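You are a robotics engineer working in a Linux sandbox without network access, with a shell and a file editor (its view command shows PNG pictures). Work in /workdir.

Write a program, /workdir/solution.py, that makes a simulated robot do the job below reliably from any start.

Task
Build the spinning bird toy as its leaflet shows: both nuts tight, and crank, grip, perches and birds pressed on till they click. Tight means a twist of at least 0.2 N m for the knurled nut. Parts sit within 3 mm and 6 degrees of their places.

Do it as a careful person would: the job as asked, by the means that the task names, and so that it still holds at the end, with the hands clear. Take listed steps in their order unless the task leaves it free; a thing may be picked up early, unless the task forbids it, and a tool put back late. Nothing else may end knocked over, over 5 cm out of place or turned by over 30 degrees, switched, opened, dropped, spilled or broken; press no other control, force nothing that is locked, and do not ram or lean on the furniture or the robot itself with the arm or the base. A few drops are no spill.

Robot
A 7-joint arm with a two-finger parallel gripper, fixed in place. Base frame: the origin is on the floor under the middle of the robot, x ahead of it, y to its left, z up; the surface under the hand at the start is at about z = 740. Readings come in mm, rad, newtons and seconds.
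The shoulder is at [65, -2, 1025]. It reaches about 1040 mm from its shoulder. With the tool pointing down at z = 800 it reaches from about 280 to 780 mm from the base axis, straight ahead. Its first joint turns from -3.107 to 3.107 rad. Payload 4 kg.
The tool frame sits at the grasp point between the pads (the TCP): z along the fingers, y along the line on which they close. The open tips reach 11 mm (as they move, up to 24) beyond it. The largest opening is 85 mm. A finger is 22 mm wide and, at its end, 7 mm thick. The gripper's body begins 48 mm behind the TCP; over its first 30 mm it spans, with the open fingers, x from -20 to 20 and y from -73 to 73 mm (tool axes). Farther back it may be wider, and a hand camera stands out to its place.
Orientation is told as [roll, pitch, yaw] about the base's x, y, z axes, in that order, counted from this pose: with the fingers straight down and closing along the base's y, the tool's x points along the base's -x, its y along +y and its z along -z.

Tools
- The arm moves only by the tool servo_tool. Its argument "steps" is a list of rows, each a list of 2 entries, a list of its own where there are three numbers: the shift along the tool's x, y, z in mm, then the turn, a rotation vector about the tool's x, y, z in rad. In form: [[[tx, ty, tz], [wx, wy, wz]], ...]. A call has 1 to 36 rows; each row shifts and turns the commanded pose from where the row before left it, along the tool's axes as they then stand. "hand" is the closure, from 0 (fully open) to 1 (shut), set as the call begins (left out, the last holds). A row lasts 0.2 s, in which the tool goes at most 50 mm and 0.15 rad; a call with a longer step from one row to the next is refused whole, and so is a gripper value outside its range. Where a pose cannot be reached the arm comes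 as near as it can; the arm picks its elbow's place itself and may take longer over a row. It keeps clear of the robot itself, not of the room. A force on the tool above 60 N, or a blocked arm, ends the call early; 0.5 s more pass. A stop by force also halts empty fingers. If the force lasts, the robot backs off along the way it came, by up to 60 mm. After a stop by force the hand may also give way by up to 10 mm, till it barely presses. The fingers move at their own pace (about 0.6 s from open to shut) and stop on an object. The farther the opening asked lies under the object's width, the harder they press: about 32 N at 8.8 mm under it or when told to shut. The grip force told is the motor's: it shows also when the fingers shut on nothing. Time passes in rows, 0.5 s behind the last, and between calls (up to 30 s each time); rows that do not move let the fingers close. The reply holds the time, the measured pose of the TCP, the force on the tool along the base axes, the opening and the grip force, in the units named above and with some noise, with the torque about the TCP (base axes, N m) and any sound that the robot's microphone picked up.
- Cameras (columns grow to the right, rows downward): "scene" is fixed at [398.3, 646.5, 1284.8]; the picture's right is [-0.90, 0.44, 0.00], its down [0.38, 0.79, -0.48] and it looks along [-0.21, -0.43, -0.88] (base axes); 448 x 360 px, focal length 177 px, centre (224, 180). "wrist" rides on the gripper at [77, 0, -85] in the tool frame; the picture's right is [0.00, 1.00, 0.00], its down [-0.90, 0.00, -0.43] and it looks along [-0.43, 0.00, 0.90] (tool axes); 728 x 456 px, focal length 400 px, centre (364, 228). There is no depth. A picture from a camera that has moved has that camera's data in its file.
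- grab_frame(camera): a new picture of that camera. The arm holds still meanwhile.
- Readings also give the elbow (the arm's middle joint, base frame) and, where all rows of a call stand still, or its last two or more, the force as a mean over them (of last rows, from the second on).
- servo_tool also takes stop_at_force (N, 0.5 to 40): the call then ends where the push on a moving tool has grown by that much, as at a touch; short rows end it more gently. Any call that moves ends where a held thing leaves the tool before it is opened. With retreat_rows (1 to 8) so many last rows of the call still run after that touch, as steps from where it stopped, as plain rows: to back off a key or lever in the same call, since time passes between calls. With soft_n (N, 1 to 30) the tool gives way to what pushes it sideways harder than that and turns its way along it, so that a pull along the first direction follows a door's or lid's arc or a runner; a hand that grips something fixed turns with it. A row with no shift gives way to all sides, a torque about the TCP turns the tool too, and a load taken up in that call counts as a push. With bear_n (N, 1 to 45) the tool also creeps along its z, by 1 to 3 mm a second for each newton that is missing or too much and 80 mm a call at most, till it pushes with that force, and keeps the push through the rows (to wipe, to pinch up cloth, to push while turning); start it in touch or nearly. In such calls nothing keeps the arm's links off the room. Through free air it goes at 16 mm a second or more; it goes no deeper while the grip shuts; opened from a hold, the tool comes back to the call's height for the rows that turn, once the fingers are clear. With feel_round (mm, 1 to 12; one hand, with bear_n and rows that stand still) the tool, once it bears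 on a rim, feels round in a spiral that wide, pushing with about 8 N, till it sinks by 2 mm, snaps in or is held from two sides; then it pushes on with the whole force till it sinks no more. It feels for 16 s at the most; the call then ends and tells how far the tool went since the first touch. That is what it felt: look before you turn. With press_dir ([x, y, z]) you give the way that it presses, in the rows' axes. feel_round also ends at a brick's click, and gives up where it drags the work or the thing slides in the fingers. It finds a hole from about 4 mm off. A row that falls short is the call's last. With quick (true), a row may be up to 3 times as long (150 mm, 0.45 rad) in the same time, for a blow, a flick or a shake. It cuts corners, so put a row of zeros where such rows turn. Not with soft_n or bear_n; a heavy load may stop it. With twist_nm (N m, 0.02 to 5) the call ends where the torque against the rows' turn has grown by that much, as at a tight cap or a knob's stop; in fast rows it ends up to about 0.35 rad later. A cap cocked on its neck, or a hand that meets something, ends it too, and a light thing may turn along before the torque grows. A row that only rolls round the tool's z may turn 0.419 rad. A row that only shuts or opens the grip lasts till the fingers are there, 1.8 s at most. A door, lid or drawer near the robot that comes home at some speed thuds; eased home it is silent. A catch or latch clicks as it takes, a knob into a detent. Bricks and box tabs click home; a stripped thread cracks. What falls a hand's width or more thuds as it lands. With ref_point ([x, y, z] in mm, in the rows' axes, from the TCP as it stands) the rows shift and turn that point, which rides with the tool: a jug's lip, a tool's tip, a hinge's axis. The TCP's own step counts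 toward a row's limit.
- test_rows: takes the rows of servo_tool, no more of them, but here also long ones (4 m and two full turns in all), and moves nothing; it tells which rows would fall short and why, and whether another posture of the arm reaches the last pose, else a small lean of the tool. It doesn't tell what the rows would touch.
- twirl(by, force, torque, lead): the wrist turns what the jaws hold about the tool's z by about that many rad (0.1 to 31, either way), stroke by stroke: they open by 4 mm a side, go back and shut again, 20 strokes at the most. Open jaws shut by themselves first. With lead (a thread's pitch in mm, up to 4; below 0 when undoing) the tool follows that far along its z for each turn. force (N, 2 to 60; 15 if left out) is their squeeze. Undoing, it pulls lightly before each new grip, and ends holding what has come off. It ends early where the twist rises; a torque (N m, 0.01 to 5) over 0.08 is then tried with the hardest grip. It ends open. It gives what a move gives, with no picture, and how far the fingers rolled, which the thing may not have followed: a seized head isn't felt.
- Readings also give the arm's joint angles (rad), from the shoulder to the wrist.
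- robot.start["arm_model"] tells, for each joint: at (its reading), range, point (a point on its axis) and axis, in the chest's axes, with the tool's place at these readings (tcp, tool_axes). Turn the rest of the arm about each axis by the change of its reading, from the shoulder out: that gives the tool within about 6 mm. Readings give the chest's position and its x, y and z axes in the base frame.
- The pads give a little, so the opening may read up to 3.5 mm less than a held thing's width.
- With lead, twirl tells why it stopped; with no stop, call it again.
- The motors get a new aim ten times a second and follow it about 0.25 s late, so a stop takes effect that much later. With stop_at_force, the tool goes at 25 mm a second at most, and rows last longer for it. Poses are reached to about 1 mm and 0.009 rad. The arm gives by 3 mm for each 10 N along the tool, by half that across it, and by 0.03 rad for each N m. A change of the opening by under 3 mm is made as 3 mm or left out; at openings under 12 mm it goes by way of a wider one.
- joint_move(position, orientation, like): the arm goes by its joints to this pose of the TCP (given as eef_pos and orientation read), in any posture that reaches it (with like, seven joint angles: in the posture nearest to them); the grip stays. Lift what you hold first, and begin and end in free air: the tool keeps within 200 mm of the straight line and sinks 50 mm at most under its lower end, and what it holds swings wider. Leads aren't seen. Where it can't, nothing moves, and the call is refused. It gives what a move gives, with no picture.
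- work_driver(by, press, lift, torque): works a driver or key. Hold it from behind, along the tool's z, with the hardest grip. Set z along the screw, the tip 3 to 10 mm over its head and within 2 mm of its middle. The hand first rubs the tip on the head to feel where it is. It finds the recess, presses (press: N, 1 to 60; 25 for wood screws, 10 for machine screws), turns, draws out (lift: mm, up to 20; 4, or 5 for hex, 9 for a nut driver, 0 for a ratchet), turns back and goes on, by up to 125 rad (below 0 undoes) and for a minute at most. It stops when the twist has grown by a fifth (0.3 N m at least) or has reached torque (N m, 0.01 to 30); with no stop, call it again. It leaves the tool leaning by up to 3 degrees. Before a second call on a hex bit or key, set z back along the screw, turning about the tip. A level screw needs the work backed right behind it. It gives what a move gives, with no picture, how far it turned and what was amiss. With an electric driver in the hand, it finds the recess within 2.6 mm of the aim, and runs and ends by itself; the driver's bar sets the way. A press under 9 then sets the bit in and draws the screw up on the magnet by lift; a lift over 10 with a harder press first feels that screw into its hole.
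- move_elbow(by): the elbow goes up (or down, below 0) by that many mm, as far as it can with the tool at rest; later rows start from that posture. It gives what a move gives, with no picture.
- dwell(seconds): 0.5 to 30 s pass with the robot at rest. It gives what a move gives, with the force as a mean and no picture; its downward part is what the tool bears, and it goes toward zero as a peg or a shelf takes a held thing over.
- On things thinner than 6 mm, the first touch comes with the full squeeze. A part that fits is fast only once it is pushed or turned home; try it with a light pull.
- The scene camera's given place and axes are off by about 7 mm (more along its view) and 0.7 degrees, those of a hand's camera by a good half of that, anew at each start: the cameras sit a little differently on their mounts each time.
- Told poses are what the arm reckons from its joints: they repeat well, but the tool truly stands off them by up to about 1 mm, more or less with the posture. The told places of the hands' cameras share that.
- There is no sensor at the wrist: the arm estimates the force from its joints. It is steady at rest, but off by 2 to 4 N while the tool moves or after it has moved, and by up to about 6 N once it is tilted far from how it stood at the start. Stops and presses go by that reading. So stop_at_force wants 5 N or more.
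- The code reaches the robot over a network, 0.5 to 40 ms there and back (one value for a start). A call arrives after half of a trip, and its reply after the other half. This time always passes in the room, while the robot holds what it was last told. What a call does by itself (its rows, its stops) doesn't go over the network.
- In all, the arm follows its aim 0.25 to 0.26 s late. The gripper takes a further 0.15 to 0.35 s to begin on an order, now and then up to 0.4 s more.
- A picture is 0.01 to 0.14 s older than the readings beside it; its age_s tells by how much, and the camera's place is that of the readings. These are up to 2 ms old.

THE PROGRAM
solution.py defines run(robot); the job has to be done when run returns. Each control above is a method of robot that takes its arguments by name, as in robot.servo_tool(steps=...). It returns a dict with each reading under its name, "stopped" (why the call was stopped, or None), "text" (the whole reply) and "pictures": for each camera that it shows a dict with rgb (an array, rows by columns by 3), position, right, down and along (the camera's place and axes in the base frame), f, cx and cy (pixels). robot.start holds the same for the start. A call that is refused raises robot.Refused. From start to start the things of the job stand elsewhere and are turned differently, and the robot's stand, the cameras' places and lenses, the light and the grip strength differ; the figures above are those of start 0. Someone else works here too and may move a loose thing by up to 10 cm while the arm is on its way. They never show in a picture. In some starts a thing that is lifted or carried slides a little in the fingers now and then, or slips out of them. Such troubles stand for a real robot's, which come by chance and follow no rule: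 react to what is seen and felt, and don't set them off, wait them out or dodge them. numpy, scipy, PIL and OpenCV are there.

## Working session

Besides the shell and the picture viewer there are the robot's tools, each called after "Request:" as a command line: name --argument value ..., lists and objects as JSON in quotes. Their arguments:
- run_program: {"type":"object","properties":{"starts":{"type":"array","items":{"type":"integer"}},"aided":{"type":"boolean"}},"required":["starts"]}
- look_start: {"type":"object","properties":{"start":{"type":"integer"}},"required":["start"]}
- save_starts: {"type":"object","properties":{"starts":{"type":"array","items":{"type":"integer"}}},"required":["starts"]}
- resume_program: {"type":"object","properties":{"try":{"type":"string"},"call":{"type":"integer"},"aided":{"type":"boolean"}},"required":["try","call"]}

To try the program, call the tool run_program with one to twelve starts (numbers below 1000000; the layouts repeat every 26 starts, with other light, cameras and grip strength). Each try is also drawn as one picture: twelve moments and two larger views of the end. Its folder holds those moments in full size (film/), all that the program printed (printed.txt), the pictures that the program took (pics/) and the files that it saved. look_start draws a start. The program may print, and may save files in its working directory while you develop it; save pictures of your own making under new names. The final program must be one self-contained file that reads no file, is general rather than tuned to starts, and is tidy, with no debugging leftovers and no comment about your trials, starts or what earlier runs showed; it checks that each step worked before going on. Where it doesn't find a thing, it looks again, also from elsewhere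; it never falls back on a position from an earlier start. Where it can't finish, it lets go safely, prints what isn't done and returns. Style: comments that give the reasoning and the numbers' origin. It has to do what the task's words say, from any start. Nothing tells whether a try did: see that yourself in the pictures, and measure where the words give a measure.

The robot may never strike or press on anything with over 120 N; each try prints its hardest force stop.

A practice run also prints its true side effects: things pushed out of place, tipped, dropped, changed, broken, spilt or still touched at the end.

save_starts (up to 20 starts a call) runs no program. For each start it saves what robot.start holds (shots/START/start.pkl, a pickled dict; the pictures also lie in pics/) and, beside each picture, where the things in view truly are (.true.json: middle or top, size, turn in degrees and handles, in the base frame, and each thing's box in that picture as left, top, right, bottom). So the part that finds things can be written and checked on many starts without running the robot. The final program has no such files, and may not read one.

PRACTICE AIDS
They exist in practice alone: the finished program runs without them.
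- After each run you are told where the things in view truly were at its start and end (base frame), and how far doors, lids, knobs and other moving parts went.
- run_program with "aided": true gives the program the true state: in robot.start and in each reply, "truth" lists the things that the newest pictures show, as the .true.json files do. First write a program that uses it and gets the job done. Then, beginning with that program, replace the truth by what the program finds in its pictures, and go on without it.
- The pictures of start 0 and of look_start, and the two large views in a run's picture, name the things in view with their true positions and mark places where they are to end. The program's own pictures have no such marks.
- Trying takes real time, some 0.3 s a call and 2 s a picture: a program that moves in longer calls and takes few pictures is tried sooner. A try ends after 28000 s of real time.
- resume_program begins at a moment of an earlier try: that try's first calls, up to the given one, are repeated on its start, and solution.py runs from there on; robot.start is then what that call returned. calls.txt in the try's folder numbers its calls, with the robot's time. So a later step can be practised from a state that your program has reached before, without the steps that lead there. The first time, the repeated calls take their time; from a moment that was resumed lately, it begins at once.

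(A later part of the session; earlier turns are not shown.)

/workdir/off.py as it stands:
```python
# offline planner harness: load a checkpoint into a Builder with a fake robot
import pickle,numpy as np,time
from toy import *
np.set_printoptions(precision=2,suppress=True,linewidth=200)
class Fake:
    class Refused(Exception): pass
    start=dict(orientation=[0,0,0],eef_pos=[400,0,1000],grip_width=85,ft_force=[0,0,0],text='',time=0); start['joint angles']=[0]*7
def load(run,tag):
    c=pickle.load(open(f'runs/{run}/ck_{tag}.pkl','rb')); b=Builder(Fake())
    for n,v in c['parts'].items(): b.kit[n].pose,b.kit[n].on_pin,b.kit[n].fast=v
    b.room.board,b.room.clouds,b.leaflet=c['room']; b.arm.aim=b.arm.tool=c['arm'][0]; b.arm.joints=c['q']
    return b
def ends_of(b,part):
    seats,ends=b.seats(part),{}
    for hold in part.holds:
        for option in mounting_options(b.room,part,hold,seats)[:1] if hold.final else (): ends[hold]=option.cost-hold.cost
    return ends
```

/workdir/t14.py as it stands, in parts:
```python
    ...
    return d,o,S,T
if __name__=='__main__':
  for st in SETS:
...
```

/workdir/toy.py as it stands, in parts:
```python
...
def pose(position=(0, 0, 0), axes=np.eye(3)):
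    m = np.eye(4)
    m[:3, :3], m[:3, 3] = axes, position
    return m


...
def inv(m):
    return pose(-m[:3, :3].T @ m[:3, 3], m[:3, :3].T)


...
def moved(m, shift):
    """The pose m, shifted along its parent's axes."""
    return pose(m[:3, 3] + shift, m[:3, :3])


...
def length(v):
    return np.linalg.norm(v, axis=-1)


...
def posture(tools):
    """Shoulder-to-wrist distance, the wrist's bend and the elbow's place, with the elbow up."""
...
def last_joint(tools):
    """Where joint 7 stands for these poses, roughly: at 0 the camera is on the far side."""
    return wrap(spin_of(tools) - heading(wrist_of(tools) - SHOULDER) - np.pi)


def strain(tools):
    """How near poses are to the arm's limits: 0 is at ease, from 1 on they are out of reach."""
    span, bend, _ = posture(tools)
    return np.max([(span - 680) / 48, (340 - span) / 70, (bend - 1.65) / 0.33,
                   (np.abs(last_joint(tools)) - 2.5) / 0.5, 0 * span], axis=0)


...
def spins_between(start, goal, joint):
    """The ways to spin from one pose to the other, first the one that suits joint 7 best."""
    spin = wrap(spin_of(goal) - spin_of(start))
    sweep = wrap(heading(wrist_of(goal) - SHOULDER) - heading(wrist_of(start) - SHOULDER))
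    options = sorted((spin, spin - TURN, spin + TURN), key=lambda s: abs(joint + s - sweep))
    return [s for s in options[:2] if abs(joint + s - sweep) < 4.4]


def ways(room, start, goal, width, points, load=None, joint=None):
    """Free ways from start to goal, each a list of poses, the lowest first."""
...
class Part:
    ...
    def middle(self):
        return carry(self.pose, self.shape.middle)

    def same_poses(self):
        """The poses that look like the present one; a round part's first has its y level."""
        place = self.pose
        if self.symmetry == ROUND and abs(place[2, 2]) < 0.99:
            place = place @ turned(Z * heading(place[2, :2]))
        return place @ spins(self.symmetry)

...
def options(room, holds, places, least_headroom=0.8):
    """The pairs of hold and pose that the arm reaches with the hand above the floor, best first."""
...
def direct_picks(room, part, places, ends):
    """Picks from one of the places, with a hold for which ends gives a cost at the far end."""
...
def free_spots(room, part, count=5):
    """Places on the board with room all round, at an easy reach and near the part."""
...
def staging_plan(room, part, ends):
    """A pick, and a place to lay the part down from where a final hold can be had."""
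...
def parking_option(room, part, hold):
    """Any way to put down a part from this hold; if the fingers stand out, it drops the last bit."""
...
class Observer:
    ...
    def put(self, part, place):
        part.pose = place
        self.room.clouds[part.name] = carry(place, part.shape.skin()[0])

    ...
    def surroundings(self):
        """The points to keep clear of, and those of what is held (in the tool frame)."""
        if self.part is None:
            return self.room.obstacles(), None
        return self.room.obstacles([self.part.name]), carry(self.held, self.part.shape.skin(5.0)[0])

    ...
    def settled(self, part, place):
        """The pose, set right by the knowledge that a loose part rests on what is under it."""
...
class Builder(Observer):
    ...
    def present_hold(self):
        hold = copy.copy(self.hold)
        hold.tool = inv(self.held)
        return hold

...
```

View /workdir/v/s.png

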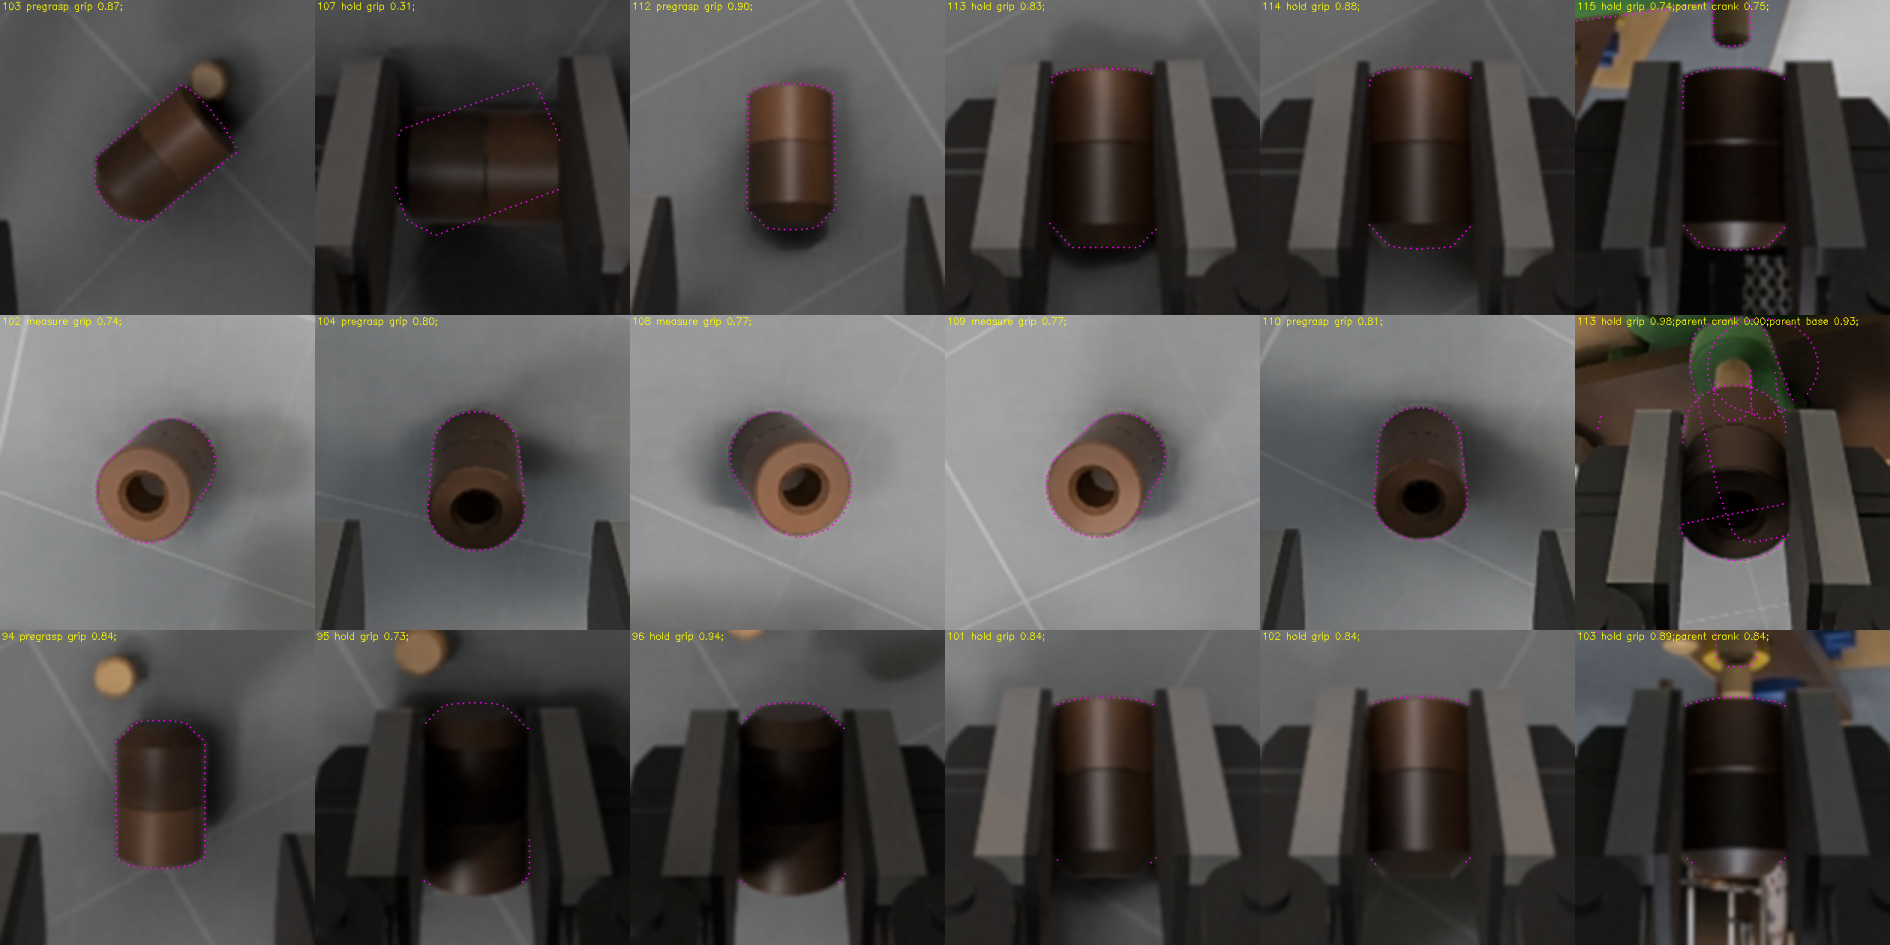

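```bash
cd /workdir && cat >> off.py <<'EOF'
def fitted(run,i,k=0): return pickle.load(open(f'runs/{run}/pics.pkl','rb'))['pics'][i]['fits'][k][1]
EOF
cat > t23.py <<'EOF'
from off import *
for run,i in (('019_start134',92),('019_start138',101),('019_start139',102),('019_start137',92)):
    b=load(run,'grip'); p=b.kit['grip']; b.put(p,b.settled(p,fitted(run,i))); room=b.room
    ends=ends_of(b,p); sp=free_spots(room,p)
    print(run,p.pose[:3,2],'ends',[(p.holds.index(h),round(c,1)) for h,c in ends.items()],'spots',np.round(sp).tolist())
    print(' near',[(n,round(length(c-p.middle()).min())) for n,c in room.clouds.items() if len(c) and length(c-p.middle()).min()<90])
    usable={p.holds.index(o.hold) for o in options(room,p.holds,p.same_poses())}; print(' usable',sorted(usable))
    print(' picks',[(p.holds.index(o.hold),round(o.cost,1)) for o in direct_picks(room,p,p.same_poses(),dict.fromkeys(p.holds,0))], 'staging',staging_plan(room,p,ends))
print([(i,round(np.degrees(np.arctan2(-h.tool[0,2],-h.tool[2,2]))),h.width,h.final) for i,h in enumerate(p.holds)])
EOF
python3 t23.py; grep -B1 -A6 "awkward grip" runs/019_start134/log.txt | head -3; sed -n 1,400p runs/019_start134/calls.txt | tail -42 | head -16
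```

```text
019_start134 [0.98 0.22 0.  ] ends [(28, np.float64(0.6)), (29, np.float64(0.7)), (30, np.float64(0.6)), (31, np.float64(0.6)), (32, np.float64(0.5))] spots [[246.0, 467.0, 750.0], [190.0, 466.0, 750.0], [219.0, 410.0, 750.0], [692.0, -107.0, 750.0], [288.0, 510.0, 750.0]]
 near [('blue perch', 28), ('yellow perch', 70), ('red bird', 50), ('grip', 8), ('fixtures', 17)]
 usable [6, 9, 10, 11, 12, 13, 20, 23, 24, 25, 26, 27, 33, 34, 35, 36, 37, 38, 39, 40, 41, 42, 43, 44, 45, 46]
 picks [(40, np.float64(1.9)), (39, np.float64(1.9)), (40, np.float64(2.0))] staging None
019_start138 [-0.64  0.77 -0.  ] ends [(0, np.float64(2.0)), (7, np.float64(2.2)), (14, np.float64(1.4)), (21, np.float64(1.5)), (28, np.float64(0.6)), (29, np.float64(0.7)), (30, np.float64(0.6)), (31, np.float64(0.7)), (32, np.float64(0.5))] spots [[234.0, 467.0, 750.0], [276.0, 424.0, 750.0], [305.0, 368.0, 750.0], [333.0, 311.0, 750.0], [277.0, 509.0, 750.0]]
 near [('rim', 59), ('red perch', 77), ('grip', 8), ('fixtures', 17)]
 usable [0, 1, 7, 8, 14, 15, 21, 22, 35, 37, 38, 39, 40, 41, 42, 44]
 picks [] staging None
019_start139 [-0. -0. -1.] ends [(0, np.float64(2.0)), (7, np.float64(2.3)), (14, np.float64(1.3)), (21, np.float64(1.6)), (28, np.float64(0.6)), (29, np.float64(0.6)), (30, np.float64(0.6)), (31, np.float64(0.6)), (32, np.float64(0.5))] spots [[224.0, 471.0, 750.0], [153.0, 485.0, 750.0], [195.0, 528.0, 750.0], [224.0, 414.0, 750.0], [252.0, 528.0, 750.0]]
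 near [('rim', 85), ('grip', 8)]
 usable []
 picks [] staging None
019_start137 [ 0.97  0.24 -0.  ] ends [(0, np.float64(2.8)), (7, np.float64(3.1)), (14, np.float64(2.0)), (21, np.float64(2.3)), (28, np.float64(0.6)), (29, np.float64(0.6)), (30, np.float64(0.6)), (31, np.float64(0.6)), (32, np.float64(0.5))] spots [[205.0, 481.0, 750.0], [232.0, 423.0, 750.0], [262.0, 507.0, 750.0], [686.0, -56.0, 750.0], [206.0, 537.0, 750.0]]
 near [('blue bird', 66), ('red bird', 53), ('grip', 8), ('fixtures', 19)]
 usable [10, 11, 12, 13, 24, 25, 26, 27, 33, 34, 35, 36, 37, 38, 39, 40, 41, 42, 43, 44, 45, 46]
 picks [(11, np.float64(2.0)), (10, np.float64(2.1)), (13, np.float64(2.2))] staging (<toy.Option object at 0x7fc99072b8c0>, <toy.Option object at 0x7fc99072a820>)
[(0, -45, 16, np.True_), (1, -60, 16, np.True_), (2, -75, 16, np.False_), (3, -90, 16, np.False_), (4, -105, 16, np.False_), (5, -120, 16, np.False_), (6, -135, 16, np.False_), (7, 45, 16, np.True_), (8, 60, 16, np.True_), (9, 75, 16, np.False_), (10, 90, 16, np.False_), (11, 105, 16, np.False_), (12, 120, 16, np.False_), (13, 135, 16, np.False_), (14, -45, 16, np.True_), (15, -60, 16, np.True_), (16, -75, 16, np.False_), (17, -90, 16, np.False_), (18, -105, 16, np.False_), (19, -120, 16, np.False_), (20, -135, 16, np.False_), (21, 45, 16, np.True_), (22, 60, 16, np.True_), (23, 75, 16, np.False_), (24, 90, 16, np.False_), (25, 105, 16, np.False_), (26, 120, 16, np.False_), (27, 135, 16, np.False_), (28, 0, 16, True), (29, -15, 16, True), (30, 15, 16, True), (31, -30, 16, True), (32, 30, 16, True), (33, -90, 24, False), (34, -90, 24, False), (35, -90, 24, False), (36, -90, 24, False), (37, -90, 24, False), (38, -90, 24, False), (39, -90, 24, False), (40, 90, 24, False), (41, 90, 24, False), (42, 90, 24, False), (43,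 90, 24, False), (44, 90, 24, False), (45, 90, 24, False), (46, 90, 24, False)]
827 plan grip 5 []
827 awkward grip 3
843 pregrasp grip q0.86 at [639  57 758] d [0.2 0.1 0. ] [-164.6  -37.    -0.1] tilt 89.9 pics [94] 
336 809.0 s grab_frame
337 809.1 s test_rows
338 813.8 s servo_tool
339 813.8 s grab_frame
340 814.6 s servo_tool
341 814.9 s test_rows
342 819.6 s servo_tool
343 819.6 s grab_frame
344 819.9 s test_rows
345 827.4 s servo_tool
346 827.4 s grab_frame
347 837.6 s test_rows
348 842.8 s servo_tool
349 842.8 s grab_frame
350 843.5 s servo_tool
351 845.0 s servo_tool
```

```bash
cd /workdir && tail -26 runs/019_start134/calls.txt | head -12; cat > t24.py <<'EOF'
from off import *
def setup(run,name,i):
    b=load(run,name.replace(' ','_')); p=b.kit[name]; P=pickle.load(open(f'runs/{run}/pics.pkl','rb'))['pics']
    last=max(k for k in range(i) if 'pregrasp' in P[k]['tag']); b.put(p,P[last]['fits'][0][1])
    b.part=p; b.hold=copy.copy(p.holds[0]); b.hold.width=P[i]['width']; b.held=inv(P[i]['tool'])@P[i]['fits'][0][1]; b.arm.aim=b.arm.tool=P[i]['tool']; b.arm.width=P[i]['width']
    return b,p
if __name__=='__main__':
  for run,name,i in (('019_start134','grip',96),('019_start134','grip',100)):
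    b,p=setup(run,name,i); o=parking_option(b.room,p,b.present_hold()); print(o and (o.tool,last_joint(o.tool),strain(o.tool),posture(o.tool)[:2],o.cost)); print('from',b.arm.tool,last_joint(b.arm.tool))
    if o:
        pts,ld=b.surroundings(); g=moved(o.tool,Z*20)
        print(spins_between(b.arm.aim,g,last_joint(b.arm.aim)),[len(w) for w in ways(b.room,b.arm.aim,g,b.arm.width,pts,ld)])
        for w in ways(b.room,b.arm.aim,g,b.arm.width,pts,ld): print([(round(float(last_joint(x)),2),round(float(strain(x)),2)) for x in w])
EOF
python3 t24.py; echo; sed -n '/CHECKPOINT grip/,$p' runs/019_start137/log.txt | grep -vE "candidate|press pos|^  " | cut -c1-175 | tail -n +25 | head -22
```

```text
352 846.1 s servo_tool
353 846.1 s grab_frame
354 847.5 s servo_tool
355 847.5 s grab_frame
356 848.0 s test_rows
357 849.1 s servo_tool
358 850.8 s servo_tool
359 850.8 s grab_frame
360 851.3 s test_rows
361 852.4 s servo_tool
362 852.4 s grab_frame
363 852.8 s test_rows
(array([[ -0.5 ,   0.7 ,   0.5 , 240.59],
       [  0.49,   0.71,  -0.51, 472.83],
       [ -0.71,  -0.01,  -0.7 , 775.66],
       [  0.  ,   0.  ,   0.  ,   1.  ]]), np.float64(0.8310095979541838), np.float64(0.0), (np.float64(630.7900722984547), np.float64(1.5037101713575995)), np.float64(0.5093542524288376))
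from [[ -0.21   0.98   0.   639.95]
 [  0.98   0.21   0.    49.99]
 [  0.     0.    -1.   803.37]
 [  0.     0.     0.     1.  ]] 1.7017952353182473
[np.float64(0.5757873301619503)] [8]
[(1.7, 0.0), (1.56, 0.0), (1.41, 0.0), (1.27, 0.0), (1.12, 0.0), (0.98, 0.0), (0.83, 0.11), (0.83, 0.0)]
(array([[ -0.49,   0.71,   0.51, 240.41],
       [  0.48,   0.71,  -0.52, 472.52],
       [ -0.72,  -0.01,  -0.69, 775.53],
       [  0.  ,   0.  ,   0.  ,   1.  ]]), np.float64(0.8274292814078947), np.float64(0.0), (np.float64(633.9096334985159), np.float64(1.5235013764007066)), np.float64(0.5094116016345905))
from [[ -0.21   0.98  -0.   639.85]
 [  0.98   0.21   0.    49.79]
 [  0.     0.    -1.   933.97]
 [  0.     0.     0.     1.  ]] 1.7019861418704094
[np.float64(0.5741512118156744)] [6]
[(1.56, 0.0), (1.41, 0.0), (1.26, 0.0), (1.12, 0.0), (0.97, 0.0), (0.83, 0.0)]

912 hold grip q0.94 at [200 478 758] d [-0.5 -0.2 -0.3] [ 0.  -0.3 -0. ] tilt 89.8 pics [109] 
914 hold grip q0.96 at [199 477 785] d [-0.1 -0.  -0.1] [-0.   0.4 -0. ] tilt 90.2 pics [110] 
916 hold grip q0.97 at [205 481 779] d [-0.  0. -0.] [ 0. -0.  0.] tilt 90.0 pics [111] 
925 measure grip q0.90 at [205 480 758] d [ 0.  -0.8  0.4] [ 1.6 -0.8 -0.4] tilt 91.5 pics [112, 113] 
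925 plan grip 9 [(3.4, 34, [0.61, 0.35, -0.71])]
938 pregrasp grip q0.85 at [205 480 758] d [0.  0.2 0.1] [-0.9 -0.4 -0. ] tilt 90.0 pics [114] 
941 closed grip 15.2 [0.48 0.  ] [-4.5  0.7 -0.6]
941 hold grip q0.89 at [205 480 758] d [ 0. -0.  0.] [-0.  -0.1  0. ] tilt 89.9 pics [115] 
943 hold grip q0.84 at [204 480 784] d [-0.  -0.1  0. ] [-0.  -0.3  0. ] tilt 89.7 pics [116] 
954 hold grip q0.64 at [508 411 848] d [ 2.4  0.1 -2.8] [ 0.  23.1 -0. ] tilt 23.4 pics [117] tight 0.00 loose 0.64 SLID
954 parent crank q0.81 at [496 402 814] d [-0.1  0.2 -0.1] [-0.   0.   0.8] tilt 0.5 pics [117] 
954 TROUBLE there is no way to the grip's place None
956 hold grip q0.97 at [506 413 874] d [-2.5 -0.2  2.2] [  0.  -25.8  -0. ] tilt 2.4 pics [118] tight 0.72 loose 0.97 SLID
963 TROUBLE the arm stopped short (stopped in row 27: the held thing left the tool; the commanded pose is now the measured one) stopped in row 27: the held thing left the tool
976 measure grip q0.06 at [267 500 813] d [16.7  3.  16.4] [ 96.6 -49.  -11.2] tilt 91.9 pics [119, 120] 
1004 measure grip q0.75 at [281 521 758] d [-0.5  0.4  0.4] [ 1.8 -4.3 -0.8] tilt 92.8 pics [124, 125] 
1004 plan grip 9 [(3.4, 34, [0.18, 0.68, -0.71])]
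1018 pregrasp grip q0.83 at [281 521 758] d [0.3 0.1 0.1] [0.5 2.  0.2] tilt 89.9 pics [126] 
1022 closed grip 15.6 [0.83 0.  ] [-2.2  0.9 -1.1]
1022 hold grip q0.92 at [282 521 758] d [-1.2 -0.4  0.7] [ 0.  -6.9  0. ] tilt 83.3 pics [127] tight 0.78 loose 0.92 SLID
1023 hold grip q0.94 at [281 521 784] d [-0.  -0.1 -0. ] [ 0.  -0.1 -0. ] tilt 83.2 pics [128] 
1028 hold grip q0.58 at [508 412 845] d [3.6 0.5 2.3] [-0.1  7.7  0. ] tilt 7.7 pics [129] tight 0.00 loose 0.58 SLID
```

```bash
cd /workdir && echo "== 132"; (head -3 runs/019_start132/log.txt; grep survey runs/019_start132/log.txt; sed -n '/CHECKPOINT first nut/,$p' runs/019_start132/log.txt | grep -vE "press pos|^  ") | cut -c1-165 | head -48; echo "== 144"; sed -n '/CHECKPOINT second nut/,$p' runs/019_start144/log.txt | grep -vE "candidate|press pos|^  |hold|closed|pregrasp" | cut -c1-165 | head -24
```

```text
== 132
60 calibrate base q0.81 at [704 247 776] d [ 0.4  3.6 -1.8] [  1.    1.2 179.8] tilt 1.0 pics [13, 14, 15, 16, 17, 18, 19, 20] 
60 candidate bridge q0.83 at [549 139 760] d [0. 0. 0.] [0. 0. 0.] tilt 2.4 pics [8, 9, 7] 
60 candidate green gear q0.81 at [239 401 768] d [0. 0. 0.] [0. 0. 0.] tilt 0.5 pics [12, 11, 10] 
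60 survey missing [] board [612.13 197.1 ] -45.0 leaflet [ 15.99 269.44 -10.  ] strain 2.91
CHECKPOINT first nut 289.2 cpu 60
295 measure first nut q0.77 at [538 554 747] d [-3.8 -3.2  1.3] [-14.6  13.5  10.2] tilt 0.9 pics [72, 73] 
295 plan first nut 2 []
302 pregrasp first nut q0.71 at [538 554 747] d [-0.1 -0.  -0. ] [   0.1   -0.  -135. ] tilt 0.1 pics [74] 
306 closed first nut 24.1 [0.87 0.  ] [-0.4  1.3  1.1]
306 hold first nut q0.74 at [539 553 746] d [0.3 0.  0.1] [0.1 0.7 0. ] tilt 0.7 pics [75] tight 0.74 loose 0.75
307 hold first nut q0.65 at [539 554 773] d [ 0.1  0.  -0. ] [-0.   0.5 -0. ] tilt 1.3 pics [76] tight 0.65 loose 0.66
310 hold first nut q0.79 at [342 408 777] d [-1.  -0.  -0.5] [ 0.1 -1.9  0. ] tilt 2.2 pics [77] tight 0.79 loose 0.82
318 measure first nut q0.74 at [344 409 757] d [ 0.1 -0.4 -0.2] [ 2.1 -0.3 -3.8] tilt 2.0 pics [78, 79] 
318 plan first nut 2 [(0.9, 43.6, [-0.0, -0.0, -1.0])]
323 pregrasp first nut q0.75 at [344 409 757] d [-0.  -0.1  0. ] [ 0.1 -0.  -0. ] tilt 0.1 pics [80] 
326 closed first nut 24.1 [0.59 0.  ] [ 2.5  1.1 -1.1]
326 hold first nut q0.80 at [344 409 757] d [0.2 0.  0.4] [ 0.1 -0.   0. ] tilt 0.2 pics [81] tight 0.80 loose 0.83
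328 hold first nut q0.82 at [344 409 783] d [-0.   0.   0.1] [ 0.  0. -0.] tilt 0.2 pics [82] 
332 hold first nut q0.91 at [592 400 820] d [-0.1 -0.   0.1] [0.  0.2 0. ] tilt 0.3 pics [83] 
332 parent base q0.94 at [635 283 778] d [-0.3 -0.1 -0. ] [-0.  -0.1  0. ] tilt 0.1 pics [83] 
336 down pos [-0.5 -0.2  7. ] F [1.9 0.7 2.2] w 24.1 stopped in row 3: the force on the tool changed by as much a []
398 twirl pos [-0.1  0.2  5. ] F [ 1.2  0.6 -0.7] w 36.0  ['fingers rolled: 15.01', 'strokes: 6']
458 twirl pos [-0.9  0.2  1.9] F [1.8 1.  0.2] w 36.0  ['fingers rolled: 12.566', 'strokes: 5']
530 twirl pos [-0.9 -0.1 -0.2] F [1.9 0.5 1. ] w 36.0 the twist at the wrist rose to the torque asked for ['fingers rolled: 10.35', 'strokes: 7']
539 inspect first nut q0.82 at [592 401 800] d [-0.1  0.1 -0.3] [-0.  -0.   1.3] tilt 0.1 pics [84, 85] 
CHECKPOINT second nut 539.8 cpu 72
546 measure second nut q0.29 at [554 495 761] d [-9.3 -7.7 -3.8] [100.  -59.9 -94.5] tilt 92.1 pics [86, 87] 
585 candidate second nut q0.53 at [554 499 754] d [0. 0. 0.] [0. 0. 0.] tilt 97.8 pics [107, 106, 105] 
585 candidate second nut q0.65 at [141 374 749] d [0. 0. 0.] [0. 0. 0.] tilt 110.3 pics [91, 92] 
585 candidate second nut q0.47 at [568 -59 753] d [0. 0. 0.] [0. 0. 0.] tilt 106.2 pics [96, 97] 
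593 measure second nut q0.25 at [141 374 752] d [-0.1 -0.   2.9] [-52.8 -54.3  26.2] tilt 108.3 pics [109, 110] 
611 candidate second nut q0.48 at [-45 209 756] d [0. 0. 0.] [0. 0. 0.] tilt 97.5 pics [111, 113] 
611 candidate second nut q0.57 at [ 73 540 750] d [0. 0. 0.] [0. 0. 0.] tilt 112.3 pics [112, 111] 
611 candidate second nut q0.51 at [250 248 748] d [0. 0. 0.] [0. 0. 0.] tilt 55.8 pics [113, 112] 
616 measure second nut q0.36 at [ 75 540 750] d [-4.2 -2.  -3.4] [-41.5  30.5  59.4] tilt 86.0 pics [114, 115] 
623 measure second nut q0.30 at [ 75 540 749] d [-4.3 -2.1 -4. ] [-35.1  13.6  57.6] tilt 85.9 pics [114, 115, 116, 117] 
632 candidate second nut q0.47 at [-114  596  751] d [0. 0. 0.] [0. 0. 0.] tilt 51.6 pics [118, 120] 
632 candidate second nut q0.62 at [-92 607 748] d [0. 0. 0.] [0. 0. 0.] tilt 120.8 pics [118, 120] 
638 measure second nut q0.35 at [-113  597  757] d [-7.6  1.3  8.5] [16.8 78.3 36.2] tilt 81.7 pics [121, 122] 
646 measure second nut q0.28 at [-113  597  757] d [-7.6  1.3  8.2] [16.2 82.9 32.3] tilt 82.2 pics [121, 122, 123, 124] 
646 TROUBLE the second nut cannot be made out None
654 measure second nut q0.30 at [-113  597  757] d [-7.5  1.4  9.4] [44.6 -2.  80.7] tilt 92.0 pics [125, 126] 
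662 measure second nut q0.23 at [-114  596  752] d [-2.7  3.2  4.5] [49.5 25.4 10.4] tilt 90.1 pics [125, 126, 127, 128] 
762 candidate second nut q0.64 at [549 500 758] d [0. 0. 0.] [0. 0. 0.] tilt 97.3 pics [148, 147, 149] 
773 measure second nut q0.47 at [550 500 755] d [-8.5 -9.8 -3.1] [ 84.6 -90.5 129.6] tilt 89.4 pics [150, 151] 
788 measure second nut q0.37 at [550 501 753] d [ 1.3  0.9 -5. ] [74.6 74.2 12.2] tilt 96.0 pics [150, 151, 152, 153] 
805 candidate second nut q0.45 at [649 367 770] d [0. 0. 0.] [0. 0. 0.] tilt 141.0 pics [156, 154] 
891 candidate second nut q0.49 at [461  55 753] d [0. 0. 0.] [0. 0. 0.] tilt 112.4 pics [161, 163] 
== 144
CHECKPOINT second nut 475.2 cpu 65
475 aside red perch
481 measure red perch q0.85 at [751 210 804] d [-0.5  0.1 -0.8] [ 0.1 -0.1 -0.7] tilt 0.2 pics [70, 71] 
504 measure second nut q0.79 at [281 659 751] d [  7.5  -7.1 -10. ] [-118.2 -107.4   -7.2] tilt 49.2 pics [76, 77] 
504 plan second nut 2 []
528 measure second nut q0.72 at [299 566 757] d [-0.4  0.8 -1.7] [  0.8  -0.9 -15.6] tilt 1.1 pics [82, 83] 
528 plan second nut 2 [(1.0, 43.6, [-0.0, -0.0, -1.0])]
542 TROUBLE the arm stopped short (stopped in row 5: the held thing left the tool; the commanded pose is now the measured one) stopped in row 5: the held thing left 
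548 measure second nut q0.08 at [378 533 841] d [ 5.2  4.6 11.6] [-29.1 -99.1  90. ] tilt 88.9 pics [87, 88] 
561 measure second nut q0.70 at [273 569 753] d [ -0.3  -1.3 -19. ] [-160.6  -75.3    5.8] tilt 1.9 pics [92, 93] 
561 plan second nut 2 [(1.2, 43.6, [0.0, 0.0, -1.0])]
578 parent base q0.94 at [597 302 778] d [ 0.3 -0.5 -0. ] [0.  0.  0.2] tilt 0.4 pics [97] 
581 down pos [ 0.4  0.4 -1.6] F [ 0.1 -0.6 -0.2] w 25.6  []
643 twirl pos [-0.4  1.3  0.2] F [1.4 0.7 0.4] w 39.2  ['fingers rolled: 15.533', 'strokes: 6']
716 twirl pos [0.1 0.3 2. ] F [ 1.3  0.  -0.1] w 37.2  ['fingers rolled: 15.708', 'strokes: 6']
789 twirl pos [-0.4  0.7  2.6] F [-0.4 -0.7 -0.1] w 36.0  ['fingers rolled: 15.708', 'strokes: 6']
862 twirl pos [0.8 0.3 3.6] F [ 1.3 -0.7 -0.7] w 37.2  ['fingers rolled: 15.708', 'strokes: 6']
922 twirl pos [ 0.6 -0.3  1.2] F [ 0.  -1.8 -1. ] w 36.0  ['fingers rolled: 12.566', 'strokes: 5']
995 twirl pos [0.7 0.3 1.1] F [-0.7  0.1 -0.9] w 36.0  ['fingers rolled: 15.708', 'strokes: 6']
1008 inspect second nut q0.44 at [700 228 799] d [ 0.1  0.  -0.7] [-0.  -0.   0.7] tilt 0.4 pics [98, 99] 
1008 TROUBLE the second nut is not tight yet None
1080 twirl pos [-0.2  0.8 -0.2] F [-0.8 -0.5 -1.2] w 38.0  ['fingers rolled: 15.533', 'strokes: 6']
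1152 twirl pos [-0.9 -0.5  1.9] F [ 0.1 -1.3  0.3] w 37.2  ['fingers rolled: 15.708', 'strokes: 6']
1225 twirl pos [ 0.5 -0.8  1.5] F [ 1.  -0.7  1.2] w 36.0  ['fingers rolled: 15.708', 'strokes: 6']
```

```bash
cd /workdir && echo "== 140"; sed -n '/CHECKPOINT crank/,$p' runs/019_start140/log.txt | grep -vE "candidate|press pos|^  " | cut -c1-165 | head -30; echo ...; tail -22 runs/019_start140/log.txt | grep -vE "candidate|press pos|^  " | cut -c1-165 | head -8; grep -c "CHECK" runs/019_start140/log.txt; grep CHECK runs/019_start140/log.txt | tr '\n' ';'
```

```text
== 140
CHECKPOINT crank 805.3 cpu 75
814 measure crank q0.77 at [795 315 751] d [ 0.1 -0.7 -2.7] [ 1.2 -1.7  1.1] tilt 116.0 pics [78, 79] 
814 plan crank 26 []
814 awkward crank 1
853 pregrasp crank q0.84 at [796 315 753] d [ 0.4 -0.1 -0. ] [-0.1  0.1 -0.1] tilt 116.1 pics [80] 
858 closed crank 42.4 [1.74 0.01] [-0.2  1.8  3.5]
858 hold crank q0.70 at [798 315 755] d [ 3.   1.8 -0.9] [ 0.7 -8.5 -1.6] tilt 124.1 pics [81] tight 0.40 loose 0.70 SLID
860 TROUBLE the arm stopped short (stopped in row 4: the held thing left the tool; the commanded pose is now the measured one) stopped in row 4: the held thing left 
879 measure crank q0.37 at [809 320 755] d [ 27.8  11.  -50.4] [ 83.2 -99.7  31.8] tilt 10.2 pics [82, 83] 
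888 measure crank q0.64 at [810 321 751] d [ 28.    9.5 -29.4] [-10.7  59.6  10.4] tilt 163.7 pics [82, 83, 84, 85] 
888 plan crank 26 []
888 awkward crank 0
888 aside red perch
935 measure red perch q0.90 at [758 262 804] d [-0.3 -0.6 -0.6] [-0.1  0.1  1.7] tilt 0.2 pics [86, 87] 
946 pregrasp red perch q0.00 at [758 262 805] d [0. 0. 0.] [  0.   0. -45.] tilt 0.0 pics [88] 
946 TROUBLE the red perch is no longer where it was None
965 measure crank q0.64 at [810 321 751] d [ 0.7  0.  -0.6] [-0.1  1.6  0.8] tilt 162.8 pics [89, 90] 
965 plan crank 26 []
965 awkward crank 0
965 aside red perch
1006 measure red perch q0.98 at [780 203 757] d [ 2.7 -7.8  7.6] [  -3.8  112.1 -105.9] tilt 90.3 pics [91, 92] 
1006 awkward red perch 1
1010 pregrasp red perch q0.89 at [780 203 757] d [-0.2  0.1 -0.1] [-0.1 -0.  -0.1] tilt 89.9 pics [93] 
1014 closed red perch 14.4 [0.77 0.01] [-0.1  0.9  1. ]
1014 hold red perch q0.90 at [780 203 758] d [-0.1  0.2  1.6] [-0.1  2.1  0.3] tilt 87.9 pics [94] 
1015 hold red perch q0.88 at [780 203 784] d [-0.1  0.1 -0.5] [ 0.  -0.7 -0.1] tilt 88.6 pics [95] 
1024 hold red perch q0.93 at [262 472 776] d [-0.2  0.1 -0.8] [-0. -1. -0.] tilt 90.9 pics [96] 
1044 measure crank q0.62 at [811 320 750] d [ 0.1 -0.2 -1.1] [-1.5 -1.6 -0.7] tilt 165.0 pics [97, 98] 
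1044 plan crank 26 []
1044 awkward crank 3
...
2308 hold crank q0.85 at [192 547 786] d [-0.8 -0.   2.4] [ 0.2 -1.6  1. ] tilt 163.3 pics [237] tight 0.70 loose 0.85 SLID
2315 hold crank q0.84 at [195 546 784] d [ 0.  -0.  -0.1] [ 0.1 -0.1  0.4] tilt 166.1 pics [238] 
2331 measure crank q0.69 at [193 549 761] d [-2.   2.8 -3.7] [-0.5 -4.  -1.3] tilt 163.8 pics [239, 240] 
2331 plan crank 26 []
2331 awkward crank 3
2364 pregrasp crank q0.70 at [193 548 761] d [ 0.2 -0.1 -0. ] [-0.1  0.1 -0. ] tilt 163.8 pics [241] 
2368 closed crank 17.6 [0.57 0.  ] [ 0.1 -0.2  2.2]
2368 hold crank q0.74 at [192 547 760] d [-0.3  0.3  1.7] [ 0.5 -3.8 -1.6] tilt 162.3 pics [242] tight 0.59 loose 0.74 SLID
8
CHECKPOINT green gear 83.5 cpu 28;CHECKPOINT red gear 138.2 cpu 34;CHECKPOINT yellow gear 192.7 cpu 41;CHECKPOINT blue gear 235.9 cpu 49;CHECKPOINT bridge 289.4 cpu 56;CHECKPOINT first nut 339.9 cpu 61;CHECKPOINT second nut 573.1 cpu 67;CHECKPOINT crank 805.3 cpu 75;
```

```bash
cd /workdir && ls && wc -l src/*.py && cat build.py && cat src/p1_geom.py src/p2_parts.py
```

```text
P.pkl
__pycache__
ba.py
ba2.py
ba3.py
build.py
cal.pkl
dev0.py
ds.py
dv.py
exp
inst.pkl
kin_test.py
lf.pkl
log.txt
models.py
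mont.py
o1.txt
o2.txt
off.py
old_p8_job.py
os.pkl
pics
pv.py
runs
sheet.py
shots
solution.py
src
start0
t1.py
t10.py
t11.py
t12.py
t13.py
t14.py
t15.py
t16.py
t17.py
t18.py
t2.py
t20.py
t21.py
t22.py
t23.py
t24.py
t3.py
t4.py
t5.py
t6.py
t7.py
t8.py
t9.py
t_cal.py
t_init.py
t_ov.py
tab.py
toy.py
tr.py
v
    93 src/p1_geom.py
   155 src/p2_parts.py
   182 src/p3_arm.py
   326 src/p4_vision.py
   174 src/p5_room.py
   334 src/p6_plan.py
   221 src/p7_find.py
   324 src/p8_observe.py
   431 src/p9_build.py
    11 src/p9z_run.py
  2251 total
import glob,sys
code=''.join(open(f).read() for f in sorted(glob.glob('/workdir/src/p*.py')))
open('/workdir/toy.py','w').write(code)
if len(sys.argv)==1: code=''.join(l for l in code.splitlines(True) if not l.rstrip().endswith('#DEV'))
for f in sys.argv[1:]: code+='\n\n'+open(f).read()
open('/workdir/solution.py','w').write(code)
import copy
import functools
import itertools

import cv2
import numpy as np
from scipy.optimize import least_squares
from scipy.spatial import ConvexHull, cKDTree
from scipy.spatial.transform import Rotation

# ----------------------------------------------------------------------------------------------
# Poses: 4 x 4 matrices, mm and rad
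# ----------------------------------------------------------------------------------------------

X, Y, Z = np.eye(3)
TURN = 2 * np.pi
DOWN = np.diag([-1.0, 1.0, -1.0])    # the tool's axes at the told orientation [0, 0, 0]
rad = np.radians


def pose(position=(0, 0, 0), axes=np.eye(3)):
    m = np.eye(4)
    m[:3, :3], m[:3, 3] = axes, position
    return m


def rot(vector):
    return cv2.Rodrigues(np.asarray(vector, float))[0]


def rotvec(axes):
    return Rotation.from_matrix(axes[..., :3, :3]).as_rotvec()


def turned(vector):
    return pose(axes=rot(vector))


def spins(count):
    return np.array([turned(Z * TURN * k / count) for k in range(count)])


def inv(m):
    return pose(-m[:3, :3].T @ m[:3, 3], m[:3, :3].T)


def carry(m, points):
    """The points, given in the frame m, in that frame's parent."""
    return np.asarray(points, float) @ m[:3, :3].T + m[:3, 3]


def moved(m, shift):
    """The pose m, shifted along its parent's axes."""
    return pose(m[:3, 3] + shift, m[:3, :3])


def unit(v):
    v = np.asarray(v, float)
    return v / (np.linalg.norm(v, axis=-1, keepdims=True) + 1e-12)


def length(v):
    return np.linalg.norm(v, axis=-1)


def wrap(angle, period=TURN):
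    return (angle + period / 2) % period - period / 2


def heading(v):
    return np.arctan2(v[..., 1], v[..., 0])


def level(angle):
    """The level unit vector with that heading."""
    return np.array([np.cos(angle), np.sin(angle), 0.0])


def angle_between(a, b):
    return np.arccos(np.clip(np.sum(unit(a) * unit(b), axis=-1), -1, 1))


def swing(a, b):
    """The shortest turn that takes the direction a to b, as a rotation vector."""
    axis = np.cross(a, b)
    if length(axis) < 1e-9:
        axis = np.cross(a, X if abs(unit(a)[0]) < 0.9 else Y)
    return unit(axis) * angle_between(a, b)


def apart(a, b):
    """Distance and angle between two poses."""
    return length(a[:3, 3] - b[:3, 3]), length(rotvec(a[:3, :3].T @ b[:3, :3]))


# ----------------------------------------------------------------------------------------------
# The kit: shapes as measured in close pictures, each in its own frame with z up as it is mounted
# ----------------------------------------------------------------------------------------------

TABLE_Z = 740.0
BOARD_HALF, BOARD_THICK = np.array([430.0, 165.0]), 10.0
# The hand camera in the tool frame as told (columns: right, down, along); calibrated at each start.
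MOUNT = pose([76.85, 0, -84.35], rot(Y * -0.4457) @ rot(Z * np.pi / 2))


def circle(radius, z=0.0, x=0.0, count=28):
    angles = np.arange(count) * TURN / count
    return np.c_[x + radius * np.cos(angles), radius * np.sin(angles), np.full(count, z)]


def cylinder(radius, bottom, top, chamfer=0.0, x=0.0):
    rings = [circle(radius, bottom, x), circle(radius - chamfer, top, x)]
    if chamfer:
        rings.append(circle(radius, top - chamfer, x))
    return np.vstack(rings)


def slab(x0, x1, half, bottom, top, corner=0.0):
    """A plate with rounded corners."""
    ring = circle(corner, count=16) @ rot(Z * TURN / 32).T * [1, 1, 0]
    side = circle(1, count=16) @ rot(Z * TURN / 32).T > 0
    ring[:, 0] += np.where(side[:, 0], x1 - corner, x0 + corner)
    ring[:, 1] += np.where(side[:, 1], half - corner, corner - half)
    return np.vstack([ring + Z * bottom, ring + Z * top])


def mirrored(points):
    points = np.array(points, float)
    return np.vstack([points, points[points[:, 1] != 0] * [1, -1, 1]])


class Shape:
    """Convex pieces (colour, corners), and circles on level faces (colour, x, z, radius, facing)."""

    def __init__(self, pieces, circles=()):
        self.pieces, self.circles = pieces, circles
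        self.colours = np.array([colour for colour, _ in pieces])
        self.colour = pieces[0][0]
        hulls = [ConvexHull(corners) for _, corners in pieces]
        planes = [np.unique(np.round(hull.equations, 3), axis=0) for hull in hulls]
        self.planes = np.vstack(planes)
        self.firsts = np.cumsum([0] + [len(p) for p in planes[:-1]])
        self.corners = np.vstack([corners for _, corners in pieces])
        self.middle = (self.corners.min(0) + self.corners.max(0)) / 2
        self.radius = length(self.corners - self.middle).max()
        self.hulls, self.skins = hulls, {}

    def centroid(self):
        return self.facets[0].mean(axis=0)

    def skin(self, spacing=2.5):
        """Points on the pieces' surfaces, and the piece that each belongs to."""
        if spacing not in self.skins:
            points, owners = [], []
            for index, hull in enumerate(self.hulls):
                found = []
                for a, b, c in hull.points[hull.simplices]:
                    n = int(max(length(a - b), length(b - c), length(c - a)) / spacing * 1.5) + 1
                    i, j = np.triu_indices(n + 1)
                    found.append(a + np.outer(i, b - a) / n + np.outer(n - j, c - a) / n)
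                found = np.vstack(found)
                keep = np.unique(np.round(found / spacing), axis=0, return_index=True)[1]
                points.append(found[keep])
                owners.append(np.full(len(keep), index))
            self.skins[spacing] = np.vstack(points), np.concatenate(owners)
        return self.skins[spacing]

    def facets(self):
        """Points strewn evenly over the outer surface, with their normals and colours."""
        corners = np.vstack([hull.points[hull.simplices] for hull in self.hulls])
        normals = np.vstack([hull.equations[:, :3] for hull in self.hulls])
        colours = np.repeat(self.colours, [len(hull.simplices) for hull in self.hulls])
        areas = length(np.cross(corners[:, 1] - corners[:, 0], corners[:, 2] - corners[:, 0]))
        random = np.random.default_rng(0)
        chosen = random.choice(len(areas), 1000, p=areas / areas.sum())
        points = np.sum(random.dirichlet(np.ones(3), len(chosen))[..., None] * corners[chosen], axis=1)
        outer = [k for k, (point, normal) in enumerate(zip(points, normals[chosen]))
                 if self.hits(point + 0.1 * normal, normal[None]).min() > 4][:260]
        return points[outer], normals[chosen[outer]], colours[chosen[outer]]

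    def hits(self, eye, rays):
        """How far along each ray (rows) each piece (columns) is met; infinite for a miss."""
        slope = rays @ self.planes[:, :3].T
        reach = -(self.planes[:, :3] @ eye + self.planes[:, 3]) / np.where(slope == 0, 1e-12, slope)
        enter = np.maximum.reduceat(np.where(slope < 0, reach, -np.inf), self.firsts, axis=1)
        leave = np.minimum.reduceat(np.where(slope >= 0, reach, np.inf), self.firsts, axis=1)
        return np.where((enter < leave) & (leave > 0), enter, np.inf)


# The base's frame lies in the middle of its top face, with x from the green to the blue pin.
PINS = {"green": -77.8, "red": -21.1, "yellow": 27.6, "blue": 76.3}
STUDS = (-125.8, 125.8)
BASE_HEIGHT, WASHER, PIN_TOP, POST_TOP, STUD_TOP = 20.8, 1.0, 18.0, 14.0, 35.0
BRIDGE_THICK, HUB_TOP, PEG, NUT_HEIGHT = 8.0, 27.0, 10.0, 14.0
CRANK_THROW, CRANK_TOP = 28.0, 21.0
TEETH = {"green": 16, "red": 12, "yellow": 12, "blue": 12}      # module 4
PERCHES = {"blue": 30.0, "yellow": 65.0, "red": 100.0}          # lengths without the peg

# Pieces of the colour "plain" hide things and are in the way, but show no usable edge.
BASE = Shape(
    [("wood", np.vstack([slab(-142.7, 142.7, 41.9, -12, -1.8, 2.7), slab(-141, 141, 40, -1, 0, 2.7)])),
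     ("plain", slab(-141, 141, 40, -BASE_HEIGHT, -12, 2.7))]
    + [("metal", cylinder(2.9, 0, PIN_TOP - 0.4, 0.5, x)) for x in PINS.values()]
    + [("post", cylinder(7.9, 0, POST_TOP, 0.5, x)) for x in STUDS]
    + [("metal", cylinder(3.9, POST_TOP, STUD_TOP - 0.5, 0.7, x)) for x in STUDS],
    [(colour, x, 0, 13.0, 1) for colour, x in PINS.items()])
BRIDGE = Shape(
    [("walnut", slab(-141, 141, 17.2, BRIDGE_THICK - 0.5, BRIDGE_THICK, 8.5)),
     ("plain", slab(-140.5, 140.5, 16.7, 0, BRIDGE_THICK - 0.5, 8.5))],
    [("hole", x, BRIDGE_THICK, 9.65, 1) for x in PINS.values()]
    + [("hole", x, BRIDGE_THICK, 4.6, 1) for x in STUDS])
NUT = Shape([("metal", cylinder(12.7, 3.6, NUT_HEIGHT - 0.2, 0.2)), ("plain", cylinder(8.5, 0, 3.6))],
            [("hole", 0, NUT_HEIGHT - 0.2, 4.15, 1), ("hole", 0, 0, 4.15, -1), ("metal", 0, 0, 8.5, -1)])
GRIP = Shape([("brown", cylinder(7.9, 0, 23.8, 3.2))])
CRANK = Shape([("green", cylinder(9.1, 0, 13.3)),
               ("green", np.vstack([slab(-9.1, 9, 9.1, 13.3, CRANK_TOP - 0.1, 4.6),
                                    slab(20, 34.8, 6.9, 13.3, CRANK_TOP - 0.1, 4.6)])),
               ("wood", cylinder(3.05, CRANK_TOP, CRANK_TOP + PEG, 0.7, CRANK_THROW))])


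def gear_shape(colour):
    pitch = 2.0 * TEETH[colour]
    tooth = mirrored([[pitch + out, half, z] for out, half in ((-6, 3.35), (0.3, 2.45), (3.5, 0.9))
                      for z in (0, 7.9)])
    return Shape([(colour, cylinder(pitch - 5.2, 0, 7.9)), (colour, cylinder(9.35, 7.9, HUB_TOP, 1.75)),
                  ("wood", cylinder(4, HUB_TOP, HUB_TOP + PEG, 0.75))]
                 + [(colour, tooth @ rot(Z * TURN * k / TEETH[colour]).T) for k in range(TEETH[colour])])


def perch_shape(colour):
    top = PERCHES[colour]
    return Shape([(colour, cylinder(7.5, 0, top, 0.4)), ("wood", cylinder(4, top, top + PEG, 0.75))])


def bird_shape(colour):
    """Socket, body, head, tail, beak and wings; x points to the beak."""
    body = [[-13.4, 0, 14.8], [-17, 0, 19], [13.3, 0, 15.7], [15.8, 0, 20.8], [0.2, 2.9, 25.9],
            [0, 5.4, 9.6], [-9.9, 9, 15.7], [13.3, 6.9, 16.2], [-9.3, 8, 10.4], [8.2, 7.7, 10.2],
            [5.7, 6.2, 24], [-6.2, 6.8, 22.5]]
    head = [[5.8, 0, 22.7], [9.1, 0, 30.3], [17.7, 0, 23.7], [17.5, 0, 29.4], [15, 4, 32],
            [14.3, 4, 18.9], [9.1, 4.4, 29.3], [18.9, 3.6, 26.9]]
    tail = [[-12, 3.5, 16.9], [-10.9, 3, 20.6], [-27, 6.2, 26], [-25.8, 6, 28.2]]
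    beak = [[26.3, 0, 26.9], [17.6, 3.2, 26.4], [16.9, 0, 25.2], [17.3, 0, 29.5]]
    wing = np.array([[-15.3, 7.2, 22.1], [6.5, 9.2, 22.1], [-3.9, 9.2, 12.9], [-5, 8.9, 18.2]])
    return Shape([(colour, cylinder(8.05, 0, 10.6))] + [(colour, mirrored(p)) for p in (body, head, tail)]
                 + [("orange", mirrored(beak)), ("white", wing), ("white", wing * [1, -1, 1])])
```

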